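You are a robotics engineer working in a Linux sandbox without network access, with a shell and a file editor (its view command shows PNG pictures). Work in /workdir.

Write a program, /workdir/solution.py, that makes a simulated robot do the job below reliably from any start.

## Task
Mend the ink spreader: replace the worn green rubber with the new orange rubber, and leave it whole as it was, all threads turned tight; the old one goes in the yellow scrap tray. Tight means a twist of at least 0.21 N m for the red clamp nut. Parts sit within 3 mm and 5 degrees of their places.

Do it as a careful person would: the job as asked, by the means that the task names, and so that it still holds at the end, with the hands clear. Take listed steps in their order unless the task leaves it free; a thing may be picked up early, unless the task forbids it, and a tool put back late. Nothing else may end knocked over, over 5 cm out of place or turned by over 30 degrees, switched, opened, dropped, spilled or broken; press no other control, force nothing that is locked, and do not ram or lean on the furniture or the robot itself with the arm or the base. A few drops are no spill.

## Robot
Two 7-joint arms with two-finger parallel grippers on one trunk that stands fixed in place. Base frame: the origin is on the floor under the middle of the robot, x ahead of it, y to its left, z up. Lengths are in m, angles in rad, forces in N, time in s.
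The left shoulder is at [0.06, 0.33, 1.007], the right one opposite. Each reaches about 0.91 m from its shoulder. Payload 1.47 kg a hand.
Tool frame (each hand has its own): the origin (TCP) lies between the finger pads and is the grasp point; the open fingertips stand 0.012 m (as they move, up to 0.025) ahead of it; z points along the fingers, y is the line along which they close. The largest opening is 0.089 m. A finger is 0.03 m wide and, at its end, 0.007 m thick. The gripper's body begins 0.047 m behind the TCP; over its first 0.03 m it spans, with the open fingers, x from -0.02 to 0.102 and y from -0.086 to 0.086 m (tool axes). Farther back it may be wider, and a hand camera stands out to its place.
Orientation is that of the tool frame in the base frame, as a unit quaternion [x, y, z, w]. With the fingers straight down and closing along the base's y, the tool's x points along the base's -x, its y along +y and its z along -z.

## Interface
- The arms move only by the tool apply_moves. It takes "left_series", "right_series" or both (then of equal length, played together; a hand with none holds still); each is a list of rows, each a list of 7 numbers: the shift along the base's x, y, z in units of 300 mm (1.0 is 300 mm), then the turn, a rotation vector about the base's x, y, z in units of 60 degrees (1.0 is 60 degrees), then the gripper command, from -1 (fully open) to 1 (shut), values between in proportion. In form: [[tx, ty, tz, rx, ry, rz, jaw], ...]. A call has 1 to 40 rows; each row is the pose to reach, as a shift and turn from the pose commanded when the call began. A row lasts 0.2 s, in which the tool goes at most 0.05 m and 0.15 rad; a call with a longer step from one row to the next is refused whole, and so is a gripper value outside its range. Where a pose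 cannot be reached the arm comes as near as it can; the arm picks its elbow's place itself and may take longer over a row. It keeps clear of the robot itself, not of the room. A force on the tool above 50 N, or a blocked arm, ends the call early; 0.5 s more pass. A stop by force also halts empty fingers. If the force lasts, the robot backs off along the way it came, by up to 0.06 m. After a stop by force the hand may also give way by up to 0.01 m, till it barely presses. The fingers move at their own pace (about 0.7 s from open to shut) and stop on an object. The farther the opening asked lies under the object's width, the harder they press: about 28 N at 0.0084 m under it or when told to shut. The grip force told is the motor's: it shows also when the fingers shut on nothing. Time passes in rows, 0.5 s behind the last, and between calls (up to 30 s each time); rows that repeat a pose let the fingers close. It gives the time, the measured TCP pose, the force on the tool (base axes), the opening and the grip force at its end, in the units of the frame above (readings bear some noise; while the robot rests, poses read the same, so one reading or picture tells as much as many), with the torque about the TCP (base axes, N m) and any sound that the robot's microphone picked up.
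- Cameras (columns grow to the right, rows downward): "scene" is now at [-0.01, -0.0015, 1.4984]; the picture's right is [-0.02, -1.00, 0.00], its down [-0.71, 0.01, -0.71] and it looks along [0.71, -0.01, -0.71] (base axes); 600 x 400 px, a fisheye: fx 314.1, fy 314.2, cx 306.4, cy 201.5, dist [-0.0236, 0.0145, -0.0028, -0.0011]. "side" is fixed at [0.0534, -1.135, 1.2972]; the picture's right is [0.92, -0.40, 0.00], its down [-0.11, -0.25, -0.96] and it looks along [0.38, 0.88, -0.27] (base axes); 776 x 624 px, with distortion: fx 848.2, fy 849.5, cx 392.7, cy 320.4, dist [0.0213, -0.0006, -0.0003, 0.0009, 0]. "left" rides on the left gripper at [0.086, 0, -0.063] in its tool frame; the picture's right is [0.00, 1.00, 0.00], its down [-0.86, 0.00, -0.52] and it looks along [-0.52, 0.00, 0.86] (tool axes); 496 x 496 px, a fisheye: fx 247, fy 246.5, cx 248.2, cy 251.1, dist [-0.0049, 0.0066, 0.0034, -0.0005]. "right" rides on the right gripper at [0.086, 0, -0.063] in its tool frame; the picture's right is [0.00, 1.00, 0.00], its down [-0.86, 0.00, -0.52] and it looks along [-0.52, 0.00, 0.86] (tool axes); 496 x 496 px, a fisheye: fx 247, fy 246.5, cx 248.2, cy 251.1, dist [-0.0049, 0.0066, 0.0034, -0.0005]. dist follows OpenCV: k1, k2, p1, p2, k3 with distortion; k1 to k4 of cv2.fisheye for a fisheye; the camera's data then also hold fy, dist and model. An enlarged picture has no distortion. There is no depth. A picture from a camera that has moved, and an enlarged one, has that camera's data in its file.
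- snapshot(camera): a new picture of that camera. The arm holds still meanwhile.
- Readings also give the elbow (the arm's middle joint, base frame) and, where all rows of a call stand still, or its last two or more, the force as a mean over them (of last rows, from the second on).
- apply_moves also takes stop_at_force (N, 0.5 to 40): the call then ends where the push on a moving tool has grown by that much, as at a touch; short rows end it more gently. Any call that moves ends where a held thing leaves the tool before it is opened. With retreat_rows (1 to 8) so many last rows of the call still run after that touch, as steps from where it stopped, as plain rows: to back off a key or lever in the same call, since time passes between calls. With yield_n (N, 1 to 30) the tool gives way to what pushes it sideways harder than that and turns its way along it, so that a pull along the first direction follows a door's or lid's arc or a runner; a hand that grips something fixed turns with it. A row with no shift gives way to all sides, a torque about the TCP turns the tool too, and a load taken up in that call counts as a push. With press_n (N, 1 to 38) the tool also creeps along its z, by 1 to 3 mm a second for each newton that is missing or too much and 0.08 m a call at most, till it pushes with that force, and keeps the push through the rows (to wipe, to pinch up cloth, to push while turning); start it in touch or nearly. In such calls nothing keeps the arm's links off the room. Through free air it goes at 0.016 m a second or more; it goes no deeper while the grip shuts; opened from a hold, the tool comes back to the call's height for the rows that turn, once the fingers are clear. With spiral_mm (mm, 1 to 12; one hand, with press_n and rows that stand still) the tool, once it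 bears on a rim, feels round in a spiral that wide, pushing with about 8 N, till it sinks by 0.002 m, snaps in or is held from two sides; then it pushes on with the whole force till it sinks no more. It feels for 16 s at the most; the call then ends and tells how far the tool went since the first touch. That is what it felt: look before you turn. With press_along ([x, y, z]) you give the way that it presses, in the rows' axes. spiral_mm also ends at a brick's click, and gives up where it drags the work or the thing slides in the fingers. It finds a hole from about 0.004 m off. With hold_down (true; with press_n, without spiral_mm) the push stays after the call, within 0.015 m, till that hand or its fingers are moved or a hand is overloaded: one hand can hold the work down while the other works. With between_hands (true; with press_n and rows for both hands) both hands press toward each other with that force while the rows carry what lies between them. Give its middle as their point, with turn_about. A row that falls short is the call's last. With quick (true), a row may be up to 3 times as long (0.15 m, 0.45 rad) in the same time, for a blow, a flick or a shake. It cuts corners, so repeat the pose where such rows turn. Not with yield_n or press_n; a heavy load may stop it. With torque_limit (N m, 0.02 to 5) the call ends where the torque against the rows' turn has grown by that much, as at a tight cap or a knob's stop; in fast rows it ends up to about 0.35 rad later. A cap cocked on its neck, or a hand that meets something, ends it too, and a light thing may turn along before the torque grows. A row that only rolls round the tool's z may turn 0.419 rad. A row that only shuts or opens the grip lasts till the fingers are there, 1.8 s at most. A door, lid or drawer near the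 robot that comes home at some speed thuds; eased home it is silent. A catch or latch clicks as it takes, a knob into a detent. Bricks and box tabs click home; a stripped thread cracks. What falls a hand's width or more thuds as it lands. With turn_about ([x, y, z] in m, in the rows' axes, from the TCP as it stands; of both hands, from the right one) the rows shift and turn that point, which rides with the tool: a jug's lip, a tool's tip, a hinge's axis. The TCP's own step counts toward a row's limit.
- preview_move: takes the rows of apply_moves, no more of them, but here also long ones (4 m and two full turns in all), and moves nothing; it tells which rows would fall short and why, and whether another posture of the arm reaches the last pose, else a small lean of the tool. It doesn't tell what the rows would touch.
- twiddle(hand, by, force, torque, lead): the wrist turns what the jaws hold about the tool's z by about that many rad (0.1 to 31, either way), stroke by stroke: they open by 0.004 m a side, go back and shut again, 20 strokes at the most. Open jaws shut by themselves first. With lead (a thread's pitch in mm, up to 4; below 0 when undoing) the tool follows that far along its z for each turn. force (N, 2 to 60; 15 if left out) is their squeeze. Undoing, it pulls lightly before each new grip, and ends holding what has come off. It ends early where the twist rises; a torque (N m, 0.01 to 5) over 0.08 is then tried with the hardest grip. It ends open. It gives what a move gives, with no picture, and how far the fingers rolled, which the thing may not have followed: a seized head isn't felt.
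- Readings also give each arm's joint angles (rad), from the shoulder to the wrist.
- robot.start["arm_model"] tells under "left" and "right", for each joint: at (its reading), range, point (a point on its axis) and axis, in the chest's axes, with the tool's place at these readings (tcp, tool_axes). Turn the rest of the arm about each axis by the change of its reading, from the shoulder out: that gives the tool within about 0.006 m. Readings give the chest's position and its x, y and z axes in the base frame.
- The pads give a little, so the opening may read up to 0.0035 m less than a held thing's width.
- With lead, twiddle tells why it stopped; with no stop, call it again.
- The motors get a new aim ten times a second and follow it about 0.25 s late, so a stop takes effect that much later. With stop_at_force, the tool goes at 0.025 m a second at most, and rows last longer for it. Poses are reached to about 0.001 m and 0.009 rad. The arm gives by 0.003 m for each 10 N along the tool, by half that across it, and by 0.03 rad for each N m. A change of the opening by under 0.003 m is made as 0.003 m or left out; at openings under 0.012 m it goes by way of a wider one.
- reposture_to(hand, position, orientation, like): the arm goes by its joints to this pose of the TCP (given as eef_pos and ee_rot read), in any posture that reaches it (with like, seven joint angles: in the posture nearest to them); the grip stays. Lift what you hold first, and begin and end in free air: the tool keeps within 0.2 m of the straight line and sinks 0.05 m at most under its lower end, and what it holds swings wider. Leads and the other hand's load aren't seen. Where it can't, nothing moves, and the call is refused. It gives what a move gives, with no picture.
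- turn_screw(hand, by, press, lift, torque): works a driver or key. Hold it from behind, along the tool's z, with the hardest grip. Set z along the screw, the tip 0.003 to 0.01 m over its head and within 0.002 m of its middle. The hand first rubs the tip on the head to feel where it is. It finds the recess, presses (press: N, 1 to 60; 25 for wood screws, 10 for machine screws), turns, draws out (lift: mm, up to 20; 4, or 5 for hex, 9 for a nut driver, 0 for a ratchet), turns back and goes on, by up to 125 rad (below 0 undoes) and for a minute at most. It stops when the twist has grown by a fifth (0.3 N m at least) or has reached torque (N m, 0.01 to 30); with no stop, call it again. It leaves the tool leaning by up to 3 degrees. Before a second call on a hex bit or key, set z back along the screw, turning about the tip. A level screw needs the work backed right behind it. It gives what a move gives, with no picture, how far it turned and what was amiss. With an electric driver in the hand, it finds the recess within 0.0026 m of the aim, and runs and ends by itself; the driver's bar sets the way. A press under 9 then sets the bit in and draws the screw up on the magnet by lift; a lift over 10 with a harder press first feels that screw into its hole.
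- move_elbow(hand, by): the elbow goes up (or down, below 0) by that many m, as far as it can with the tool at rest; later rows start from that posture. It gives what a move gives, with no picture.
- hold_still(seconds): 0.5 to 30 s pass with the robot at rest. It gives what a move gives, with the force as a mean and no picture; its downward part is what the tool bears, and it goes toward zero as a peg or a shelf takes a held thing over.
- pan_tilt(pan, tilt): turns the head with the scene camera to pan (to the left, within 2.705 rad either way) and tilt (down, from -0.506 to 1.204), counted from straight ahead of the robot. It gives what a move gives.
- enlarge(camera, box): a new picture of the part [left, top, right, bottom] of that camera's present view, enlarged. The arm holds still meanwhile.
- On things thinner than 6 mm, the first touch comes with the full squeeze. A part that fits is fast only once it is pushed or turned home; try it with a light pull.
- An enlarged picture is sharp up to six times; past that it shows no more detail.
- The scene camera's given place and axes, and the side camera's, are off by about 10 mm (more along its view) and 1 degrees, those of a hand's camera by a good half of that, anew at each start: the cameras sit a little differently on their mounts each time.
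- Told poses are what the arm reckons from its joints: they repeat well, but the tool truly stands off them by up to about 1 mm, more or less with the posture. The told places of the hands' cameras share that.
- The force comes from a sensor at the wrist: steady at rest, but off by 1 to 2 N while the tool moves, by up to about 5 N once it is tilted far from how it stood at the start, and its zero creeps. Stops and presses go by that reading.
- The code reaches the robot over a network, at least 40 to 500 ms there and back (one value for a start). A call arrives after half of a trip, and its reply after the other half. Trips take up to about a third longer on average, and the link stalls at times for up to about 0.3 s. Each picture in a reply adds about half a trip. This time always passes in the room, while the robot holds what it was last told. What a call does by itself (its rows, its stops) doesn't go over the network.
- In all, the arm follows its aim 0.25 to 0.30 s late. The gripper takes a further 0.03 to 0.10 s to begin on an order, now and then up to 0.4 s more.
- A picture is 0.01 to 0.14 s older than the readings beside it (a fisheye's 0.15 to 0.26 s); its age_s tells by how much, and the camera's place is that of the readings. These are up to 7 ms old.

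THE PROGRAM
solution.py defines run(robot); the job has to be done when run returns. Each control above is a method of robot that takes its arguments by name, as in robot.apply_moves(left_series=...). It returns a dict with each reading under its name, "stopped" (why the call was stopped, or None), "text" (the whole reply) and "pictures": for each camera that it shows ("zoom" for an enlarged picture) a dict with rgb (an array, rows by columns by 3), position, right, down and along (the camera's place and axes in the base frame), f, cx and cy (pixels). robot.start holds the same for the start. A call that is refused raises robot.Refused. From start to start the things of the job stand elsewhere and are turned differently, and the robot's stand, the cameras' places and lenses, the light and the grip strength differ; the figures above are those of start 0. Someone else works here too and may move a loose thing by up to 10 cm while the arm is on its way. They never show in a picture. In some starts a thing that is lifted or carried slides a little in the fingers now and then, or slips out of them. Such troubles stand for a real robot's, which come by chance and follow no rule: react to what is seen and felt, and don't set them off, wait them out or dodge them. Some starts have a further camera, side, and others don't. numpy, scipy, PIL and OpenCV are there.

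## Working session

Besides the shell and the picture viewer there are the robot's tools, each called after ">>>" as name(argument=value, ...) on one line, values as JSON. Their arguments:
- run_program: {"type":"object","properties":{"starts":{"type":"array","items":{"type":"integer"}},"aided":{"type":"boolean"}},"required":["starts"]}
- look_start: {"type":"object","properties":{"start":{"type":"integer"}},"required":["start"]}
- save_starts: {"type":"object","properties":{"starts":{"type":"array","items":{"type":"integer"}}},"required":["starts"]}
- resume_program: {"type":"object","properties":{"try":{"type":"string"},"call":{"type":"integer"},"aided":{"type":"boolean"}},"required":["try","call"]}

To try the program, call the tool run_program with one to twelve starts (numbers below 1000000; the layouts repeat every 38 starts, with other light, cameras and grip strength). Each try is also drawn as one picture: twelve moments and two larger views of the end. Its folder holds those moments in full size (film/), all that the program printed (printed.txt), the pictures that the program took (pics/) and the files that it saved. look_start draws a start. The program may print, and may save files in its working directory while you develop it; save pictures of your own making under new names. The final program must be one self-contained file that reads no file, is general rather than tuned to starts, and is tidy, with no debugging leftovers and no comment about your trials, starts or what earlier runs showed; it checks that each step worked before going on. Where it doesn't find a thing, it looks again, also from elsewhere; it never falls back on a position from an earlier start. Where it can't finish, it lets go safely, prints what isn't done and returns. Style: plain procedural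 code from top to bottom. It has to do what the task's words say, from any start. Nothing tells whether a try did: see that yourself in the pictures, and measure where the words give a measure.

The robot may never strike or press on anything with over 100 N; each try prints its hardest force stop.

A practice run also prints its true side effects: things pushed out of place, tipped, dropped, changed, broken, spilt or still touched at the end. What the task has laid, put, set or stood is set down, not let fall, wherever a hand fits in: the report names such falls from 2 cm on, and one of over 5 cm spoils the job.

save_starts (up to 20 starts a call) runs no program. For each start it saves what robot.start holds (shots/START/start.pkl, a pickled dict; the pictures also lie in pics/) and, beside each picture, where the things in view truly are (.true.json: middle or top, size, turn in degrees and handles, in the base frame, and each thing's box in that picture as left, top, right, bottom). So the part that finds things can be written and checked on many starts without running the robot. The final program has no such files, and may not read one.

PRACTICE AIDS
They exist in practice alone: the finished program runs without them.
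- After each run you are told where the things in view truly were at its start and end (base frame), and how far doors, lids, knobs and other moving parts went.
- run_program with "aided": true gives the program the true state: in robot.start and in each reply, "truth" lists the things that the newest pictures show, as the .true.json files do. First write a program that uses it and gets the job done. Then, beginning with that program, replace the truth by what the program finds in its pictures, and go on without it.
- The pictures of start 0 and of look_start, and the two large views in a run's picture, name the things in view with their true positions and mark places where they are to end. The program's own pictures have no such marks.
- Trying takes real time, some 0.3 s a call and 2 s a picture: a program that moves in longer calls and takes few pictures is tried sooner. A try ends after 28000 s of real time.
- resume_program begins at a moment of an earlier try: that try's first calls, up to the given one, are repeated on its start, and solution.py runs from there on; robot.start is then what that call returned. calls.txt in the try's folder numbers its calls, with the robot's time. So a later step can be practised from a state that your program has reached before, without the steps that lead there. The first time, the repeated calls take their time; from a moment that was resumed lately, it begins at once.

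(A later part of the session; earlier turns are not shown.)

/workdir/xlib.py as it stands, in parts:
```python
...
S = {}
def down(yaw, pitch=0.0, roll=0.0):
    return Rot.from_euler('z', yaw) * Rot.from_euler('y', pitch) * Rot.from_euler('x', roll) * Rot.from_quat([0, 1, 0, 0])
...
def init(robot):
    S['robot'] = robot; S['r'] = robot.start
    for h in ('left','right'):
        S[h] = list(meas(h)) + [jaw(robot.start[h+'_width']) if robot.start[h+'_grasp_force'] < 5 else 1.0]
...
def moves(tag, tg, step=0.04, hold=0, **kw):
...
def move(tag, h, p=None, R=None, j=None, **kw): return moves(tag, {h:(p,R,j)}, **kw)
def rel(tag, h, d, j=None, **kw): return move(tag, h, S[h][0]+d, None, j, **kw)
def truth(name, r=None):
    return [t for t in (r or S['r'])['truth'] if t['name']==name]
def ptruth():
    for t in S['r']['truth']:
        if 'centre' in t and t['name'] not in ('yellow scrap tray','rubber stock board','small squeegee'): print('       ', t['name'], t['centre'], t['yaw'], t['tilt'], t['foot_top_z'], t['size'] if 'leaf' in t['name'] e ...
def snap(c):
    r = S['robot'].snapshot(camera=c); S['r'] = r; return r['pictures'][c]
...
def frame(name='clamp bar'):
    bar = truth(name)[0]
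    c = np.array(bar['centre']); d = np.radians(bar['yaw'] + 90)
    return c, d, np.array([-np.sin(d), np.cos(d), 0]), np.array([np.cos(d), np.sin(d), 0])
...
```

```bash
cd /workdir; cut -c1-190 runs/006_start0/printed.txt | head -70
```

```text
park r t=284.2 p=[ 0.6762 -0.082   0.9302] yaw=-71.9 F=[-0.2, 0.2, -0.3] T=[-0.03, -0.04, 0.01] w=0.0295 g=28.1 q=[0.168, 0.768, 0.374, 1.082, -0.262, 1.33, -1.382] stop=None
park r t=285.2 p=[ 0.6759 -0.083   0.885 ] yaw=-71.9 F=[-0.1, -0.3, 0.1] T=[0.02, -0.02, 0.0] w=0.0295 g=28.3 q=[0.155, 0.787, 0.367, 1.182, -0.272, 1.215, -1.372] stop=None
touch r t=286.8 p=[ 0.6762 -0.0824  0.8772] yaw=-71.9 F=[-0.3, 0.1, 0.8] T=[-0.03, -0.05, 0.0] w=0.0295 g=27.7 q=[0.155, 0.794, 0.365, 1.192, -0.274, 1.197, -1.37] stop=stopped in row 5 (rig
      ["stopped in row 5 (right hand): the force on the tool changed by as much as was asked; the commanded pose now lies on the row's line, as far along as the tool got"]
open r t=287.8 p=[ 0.6761 -0.0825  0.8771] yaw=-71.9 F=[0.0, 0.2, 0.3] T=[-0.03, -0.01, 0.0] w=0.0448 g=0.1 q=[0.155, 0.794, 0.365, 1.192, -0.274, 1.197, -1.37] stop=None
up r t=288.9 p=[ 0.676  -0.0824  0.9577] yaw=-71.9 F=[-0.3, -0.4, 0.4] T=[0.06, -0.07, 0.01] w=0.0448 g=0.0 q=[0.178, 0.764, 0.372, 1.009, -0.257, 1.403, -1.391] stop=None
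        spreader holder [0.617, -0.012, 0.868] -72.0 0 [0.85, 0.887] 
        new orange rubber [0.542, 0.289, 0.87] -84.0 0 [0.866, 0.875] 
        clamp bar [0.583, -0.023, 0.871] -72.0 0 [0.867, 0.875] 
        red clamp nut [0.56, 0.045, 0.881] -72.0 0 [0.875, 0.888] 
        red clamp nut [0.676, -0.083, 0.856] -138.0 0 [0.85, 0.863] 
        worn green rubber [0.574, -0.026, 0.862] -72.0 0 [0.858, 0.867] 
        spreader leaflet [0.869, -0.004, 0.983] -95.0 0 [0.85, 1.115] [0.42, 0.193, 0.265]
away r t=291.3 p=[ 0.4992 -0.2994  1.    ] yaw=-71.9 F=[0.1, 0.3, 0.1] T=[-0.05, 0.01, 0.01] w=0.0448 g=0.1 q=[-0.25, -0.127, 0.302, 2.08, 0.045, 1.178, -1.854] stop=None
nut l t=293.7 p=[0.5611 0.0459 0.9791] yaw=5.6 F=[0.3, -0.1, -0.2] T=[0.02, 0.06, 0.0] w=0.0448 g=0.0 q=[1.147, 0.466, -0.803, 1.536, 0.34, 1.285, -2.744] stop=None
[{'name': 'red clamp nut', 'centre': [0.56, 0.045, 0.881], 'size': [0.032, 0.032, 0.013], 'yaw': -72.0, 'tilt': 0, 'foot_top_z': [0.875, 0.888]}, {'name': 'red clamp nut', 'centre': [0.676, 
nut l t=295.0 p=[0.5597 0.0457 0.9305] yaw=28.6 F=[0.3, -0.1, 0.3] T=[0.02, 0.05, 0.0] w=0.0448 g=0.1 q=[1.176, 0.515, -0.824, 1.632, 0.407, 1.175, -2.386] stop=None
nut l t=296.2 p=[0.56   0.0452 0.9012] yaw=28.5 F=[0.4, -0.1, 0.5] T=[0.02, 0.07, 0.01] w=0.0448 g=0.1 q=[1.185, 0.555, -0.826, 1.674, 0.452, 1.115, -2.416] stop=None
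real 17.142897367477417
grip l t=297.7 p=[0.5599 0.0452 0.9014] yaw=28.5 F=[0.5, 0.0, 0.2] T=[-0.03, 0.07, 0.03] w=0.0312 g=28.6 q=[1.185, 0.555, -0.827, 1.674, 0.452, 1.114, -2.416] stop=None
undo l t=301.1 p=[0.5596 0.045  0.9021] yaw=-21.9 F=[-0.3, 0.0, -0.1] T=[0.03, 0.08, 0.02] w=0.0312 g=27.2 q=[1.487, 1.143, -1.553, 1.609, 1.147, 1.539, 2.648] stop=None
      [([0.56, 0.045, 0.882], -123.0), ([0.676, -0.083, 0.856], -138.0), ([0.583, -0.024, 0.871], -72.0)]
open l t=302.2 p=[0.5596 0.0449 0.9023] yaw=-22.0 F=[0.5, 0.1, 0.3] T=[-0.01, 0.08, 0.0] w=0.042 g=0.0 q=[1.487, 1.141, -1.553, 1.609, 1.145, 1.538, 2.646] stop=None
back l t=305.6 p=[0.5595 0.045  0.9022] yaw=28.2 F=[0.5, 0.0, 0.2] T=[-0.02, 0.08, 0.01] w=0.042 g=0.0 q=[1.194, 0.557, -0.834, 1.672, 0.45, 1.117, -2.416] stop=None
grip l t=307.3 p=[0.5599 0.0452 0.9027] yaw=28.5 F=[0.6, 0.0, 0.3] T=[-0.06, 0.09, 0.01] w=0.0304 g=27.6 q=[1.192, 0.557, -0.834, 1.672, 0.452, 1.117, -2.414] stop=None
undo l t=310.7 p=[0.5598 0.0447 0.904 ] yaw=-22.1 F=[0.1, -1.8, 1.6] T=[0.01, 0.13, -0.02] w=0.0295 g=27.7 q=[1.487, 1.143, -1.557, 1.606, 1.143, 1.543, 2.646] stop=None
      [([0.56, 0.045, 0.884], -179.0), ([0.676, -0.083, 0.856], -138.0), ([0.583, -0.024, 0.871], -71.0)]
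open l t=311.8 p=[0.5598 0.0452 0.9037] yaw=-22.1 F=[0.6, 0.0, 0.2] T=[0.0, 0.1, 0.0] w=0.042 g=0.0 q=[1.487, 1.143, -1.557, 1.607, 1.141, 1.541, 2.644] stop=None
back l t=315.2 p=[0.5594 0.0457 0.9036] yaw=28.2 F=[0.5, 0.5, 0.0] T=[-0.06, 0.1, 0.01] w=0.042 g=0.0 q=[1.196, 0.555, -0.838, 1.672, 0.447, 1.121, -2.414] stop=None
grip l t=316.1 p=[0.5601 0.045  0.9032] yaw=28.4 F=[0.3, 0.1, 0.4] T=[0.02, 0.06, -0.02] w=0.0304 g=27.7 q=[1.194, 0.559, -0.836, 1.669, 0.45, 1.121, -2.414] stop=None
undo l t=319.6 p=[0.5595 0.0448 0.9044] yaw=-21.8 F=[0.3, 0.4, 0.1] T=[0.03, 0.09, -0.02] w=0.0304 g=27.9 q=[1.487, 1.147, -1.56, 1.604, 1.145, 1.546, 2.651] stop=None
      [([0.559, 0.045, 0.885], 132.0), ([0.676, -0.083, 0.856], -138.0), ([0.583, -0.023, 0.871], -71.0)]
open l t=320.7 p=[0.5595 0.0447 0.9046] yaw=-21.8 F=[0.5, -0.1, 0.3] T=[0.02, 0.08, 0.01] w=0.042 g=0.0 q=[1.487, 1.147, -1.56, 1.604, 1.143, 1.546, 2.651] stop=None
back l t=324.1 p=[0.5605 0.0452 0.9049] yaw=28.4 F=[0.5, 0.4, 0.1] T=[-0.05, 0.07, 0.01] w=0.042 g=0.0 q=[1.197, 0.559, -0.841, 1.667, 0.45, 1.124, -2.416] stop=None
grip l t=325.1 p=[0.5597 0.0452 0.9053] yaw=28.4 F=[-0.9, 0.2, 1.0] T=[-0.04, 0.07, -0.01] w=0.0308 g=27.8 q=[1.197, 0.557, -0.841, 1.669, 0.45, 1.124, -2.414] stop=None
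undo l t=328.5 p=[0.5597 0.0452 0.9063] yaw=-21.9 F=[-0.6, 0.3, 2.0] T=[0.04, 0.04, -0.02] w=0.0308 g=27.9 q=[1.485, 1.145, -1.564, 1.602, 1.143, 1.548, 2.648] stop=None
      [([0.558, 0.046, 0.886], 82.0), ([0.676, -0.083, 0.856], -138.0), ([0.583, -0.022, 0.871], -70.0)]
open l t=329.6 p=[0.5595 0.045  0.9058] yaw=-21.8 F=[0.5, 0.0, 0.4] T=[0.0, 0.07, 0.01] w=0.042 g=0.0 q=[1.487, 1.145, -1.562, 1.604, 1.143, 1.546, 2.649] stop=None
back l t=333.0 p=[0.5598 0.045  0.9055] yaw=28.5 F=[0.2, 0.1, 0.2] T=[-0.01, 0.03, 0.0] w=0.042 g=0.1 q=[1.199, 0.557, -0.845, 1.667, 0.457, 1.126, -2.419] stop=None
grip l t=334.5 p=[0.5599 0.0454 0.9061] yaw=28.6 F=[0.5, -1.1, 0.6] T=[0.03, 0.07, -0.02] w=0.0316 g=28.5 q=[1.199, 0.557, -0.846, 1.667, 0.456, 1.127, -2.416] stop=None
undo l t=337.9 p=[0.5594 0.0451 0.9073] yaw=-21.9 F=[0.3, 0.3, 0.2] T=[0.01, 0.08, 0.0] w=0.0316 g=28.2 q=[1.485, 1.15, -1.571, 1.6, 1.15, 1.559, 2.646] stop=None
      [([0.559, 0.045, 0.887], 32.0), ([0.676, -0.083, 0.856], -138.0), ([0.583, -0.022, 0.871], -70.0)]
open l t=339.0 p=[0.5594 0.045  0.9074] yaw=-22.0 F=[0.4, -0.2, 0.3] T=[0.03, 0.07, 0.01] w=0.0416 g=0.1 q=[1.485, 1.148, -1.569, 1.6, 1.148, 1.557, 2.646] stop=None
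back l t=342.4 p=[0.5596 0.0449 0.907 ] yaw=28.5 F=[0.4, -0.4, 0.8] T=[0.06, 0.07, 0.01] w=0.0416 g=0.1 q=[1.208, 0.562, -0.86, 1.663, 0.466, 1.134, -2.423] stop=None
grip l t=343.9 p=[0.5602 0.0454 0.9074] yaw=28.7 F=[0.2, 0.1, 0.7] T=[0.03, 0.05, 0.01] w=0.0321 g=27.2 q=[1.208, 0.562, -0.86, 1.663, 0.466, 1.134, -2.421] stop=None
undo l t=347.4 p=[0.5596 0.0453 0.9083] yaw=-21.8 F=[-0.6, 0.5, 1.9] T=[0.02, 0.1, -0.03] w=0.0321 g=28.0 q=[1.482, 1.154, -1.576, 1.597, 1.154, 1.566, 2.648] stop=None
      [([0.559, 0.046, 0.888], -19.0), ([0.676, -0.083, 0.856], -138.0), ([0.584, -0.022, 0.871], -70.0)]
open l t=348.5 p=[0.5595 0.0453 0.9072] yaw=-21.8 F=[0.4, 0.0, 0.2] T=[0.0, 0.07, 0.0] w=0.042 g=0.0 q=[1.484, 1.154, -1.574, 1.599, 1.154, 1.564, 2.646] stop=None
back l t=351.9 p=[0.5603 0.0456 0.9079] yaw=28.4 F=[0.3, -0.3, 0.4] T=[0.04, 0.05, 0.01] w=0.042 g=0.1 q=[1.213, 0.562, -0.866, 1.665, 0.461, 1.133, -2.423] stop=None
grip l t=352.9 p=[0.5602 0.0455 0.908 ] yaw=28.5 F=[0.4, 0.1, 0.5] T=[0.02, 0.05, 0.01] w=0.0321 g=28.3 q=[1.213, 0.562, -0.866, 1.665, 0.461, 1.133, -2.421] stop=None
undo l t=356.3 p=[0.5597 0.0452 0.909 ] yaw=-21.8 F=[-0.3, 0.4, 0.3] T=[0.05, 0.08, -0.03] w=0.0321 g=28.3 q=[1.485, 1.154, -1.578, 1.6, 1.154, 1.562, 2.648] stop=None
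      [([0.558, 0.046, 0.889], -69.0), ([0.676, -0.083, 0.856], -138.0), ([0.584, -0.022, 0.871], -69.0)]
open l t=357.4 p=[0.5597 0.0452 0.9091] yaw=-21.8 F=[0.3, 0.0, 0.4] T=[0.01, 0.06, 0.0] w=0.0416 g=0.1 q=[1.487, 1.154, -1.578, 1.6, 1.154, 1.562, 2.646] stop=None
back l t=360.7 p=[0.5599 0.0452 0.9087] yaw=28.6 F=[0.4, -0.1, 0.2] T=[0.0, 0.06, 0.01] w=0.0416 g=0.0 q=[1.213, 0.567, -0.867, 1.656, 0.464, 1.145, -2.421] stop=None
grip l t=361.9 p=[0.5601 0.0454 0.9089] yaw=28.6 F=[0.5, 0.4, 0.7] T=[0.04, 0.06, 0.0] w=0.0316 g=28.1 q=[1.213, 0.567, -0.869, 1.656, 0.464, 1.145, -2.419] stop=None
undo l t=365.3 p=[0.5602 0.0454 0.9104] yaw=-22.0 F=[0.6, 0.0, 0.4] T=[0.01, 0.08, 0.0] w=0.0316 g=27.8 q=[1.482, 1.159, -1.583, 1.592, 1.155, 1.573, 2.644] stop=None
      [([0.559, 0.046, 0.89], -120.0), ([0.676, -0.083, 0.856], -138.0), ([0.585, -0.022, 0.871], -69.0)]
real 101.48788070678711
up l t=367.0 p=[0.5599 0.0451 0.9218] yaw=-22.3 F=[0.5, 0.0, 0.3] T=[0.01, 0.08, 0.0] w=0.0316 g=27.2 q=[1.478, 1.141, -1.593, 1.576, 1.138, 1.59, 2.648] stop=None
        spreader holder [0.619, -0.009, 0.868] -69.0 0 [0.85, 0.887] 
        new orange rubber [0.542, 0.289, 0.87] -84.0 0 [0.866, 0.875] 
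        clamp bar [0.585, -0.022, 0.871] -69.0 0 [0.867, 0.875] 
        red clamp nut [0.559, 0.046, 0.902] -120.0 0 [0.896, 0.909] 
        red clamp nut [0.676, -0.083, 0.856] -138.0 0 [0.85, 0.863] 
        worn green rubber [0.576, -0.025, 0.862] -69.0 0 [0.858, 0.867] 
        spreader leaflet [0.869, -0.004, 0.983] -95.0 0 [0.85, 1.115] [0.42, 0.193, 0.265]
Traceback (most recent call last):
```

```bash
cd /workdir; sed -i "s/if 'centre' in t and t\['name'\] not in ('yellow scrap tray','rubber stock board','small squeegee')/if t['name'] in ('spreader holder','new orange rubber','clamp bar','red clamp nut','worn green rubber')/" xlib.py
python3 - <<'EOF'
import json,numpy as np
for i in range(38):
    T={}
    for c in ['scene','left','right','side']:
        for x in json.load(open(f'/workdir/shots/{i}/pics/000_{c}.true.json'))['things']: T.setdefault(x['name'],x)
    c=np.array(T['clamp bar']['centre'][:2]); d=np.radians(T['clamp bar']['yaw']+90); u=np.array([-np.sin(d),np.cos(d)])
    L=np.array([.06,.33]);R=np.array([.06,-.33]); n=np.linalg.norm
    v=[n(c+.072*u-L),n(c+.072*u-R),n(c-.072*u-R),n(c-.072*u-L)]
    if max(v[0],v[2])>0.64: print(i,'left nut L %.3f R %.3f | right nut R %.3f L %.3f'%tuple(v), T.get('spreader leaflet',{}).get('centre'))
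EOF
cat > e4.py <<'EOF'
import time, pickle
def run(robot):
    init(robot); t0=time.time(); log=[]
    def look(h, tag):
        p = snap(h); log.append((tag, h, p, {k:v for k,v in S['r'].items() if k!='pictures'}))
    moves('survey', {'left':([0.48,0.2,1.1], down(0.15), -1), 'right':([0.48,-0.2,1.1], down(-0.15), -1)}, hold=2)
    look('left','survey'); look('right','survey')
    c,d,u,b = frame()
    for h,s in (('right',-1),('left',1)):
        sh = np.array([0.06,0.33*s,0])
        for k,(yw,z) in enumerate(((30,1.0),(120,1.0),(230,1.0),(270,0.93),(180,0.93),(90,0.93))):
            p = c + s*0.072*u; p[2]=0
            v = p-sh; lim = 0.66 if z>0.95 else 0.68
            if np.linalg.norm(v)>lim: p = sh+v/np.linalg.norm(v)*lim
            p[2]=z
            move('cal', h, p, down(d*(k>0)+s*np.radians(yw)), hold=2)
            look(h,'cal%d'%k)
            if truth('clamp bar'):
                c2 = frame()[0]
                if np.linalg.norm(c2-c)>0.002: print('MOVED', c, c2); c,d,u,b = frame()
        rel('up', h, [0,0,0.06])
        move('away', h, [0.45,0.3*s,1.05], down(s*np.pi/2))
    pickle.dump(log, open('log.pkl','wb'))
    print('real', time.time()-t0)
EOF
cat xlib.py e4.py > solution.py
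```

```text
1 left nut L 0.642 R 0.746 | right nut R 0.616 L 0.631 None
3 left nut L 0.669 R 0.778 | right nut R 0.649 L 0.653 None
8 left nut L 0.700 R 0.686 | right nut R 0.621 L 0.771 None
10 left nut L 0.602 R 0.705 | right nut R 0.646 L 0.686 None
11 left nut L 0.658 R 0.654 | right nut R 0.605 L 0.749 None
16 left nut L 0.725 R 0.715 | right nut R 0.576 L 0.684 None
20 left nut L 0.570 R 0.733 | right nut R 0.668 L 0.649 None
21 left nut L 0.668 R 0.657 | right nut R 0.680 L 0.799 None
23 left nut L 0.670 R 0.782 | right nut R 0.664 L 0.673 None
24 left nut L 0.659 R 0.809 | right nut R 0.715 L 0.693 None
35 left nut L 0.645 R 0.672 | right nut R 0.565 L 0.681 None
```

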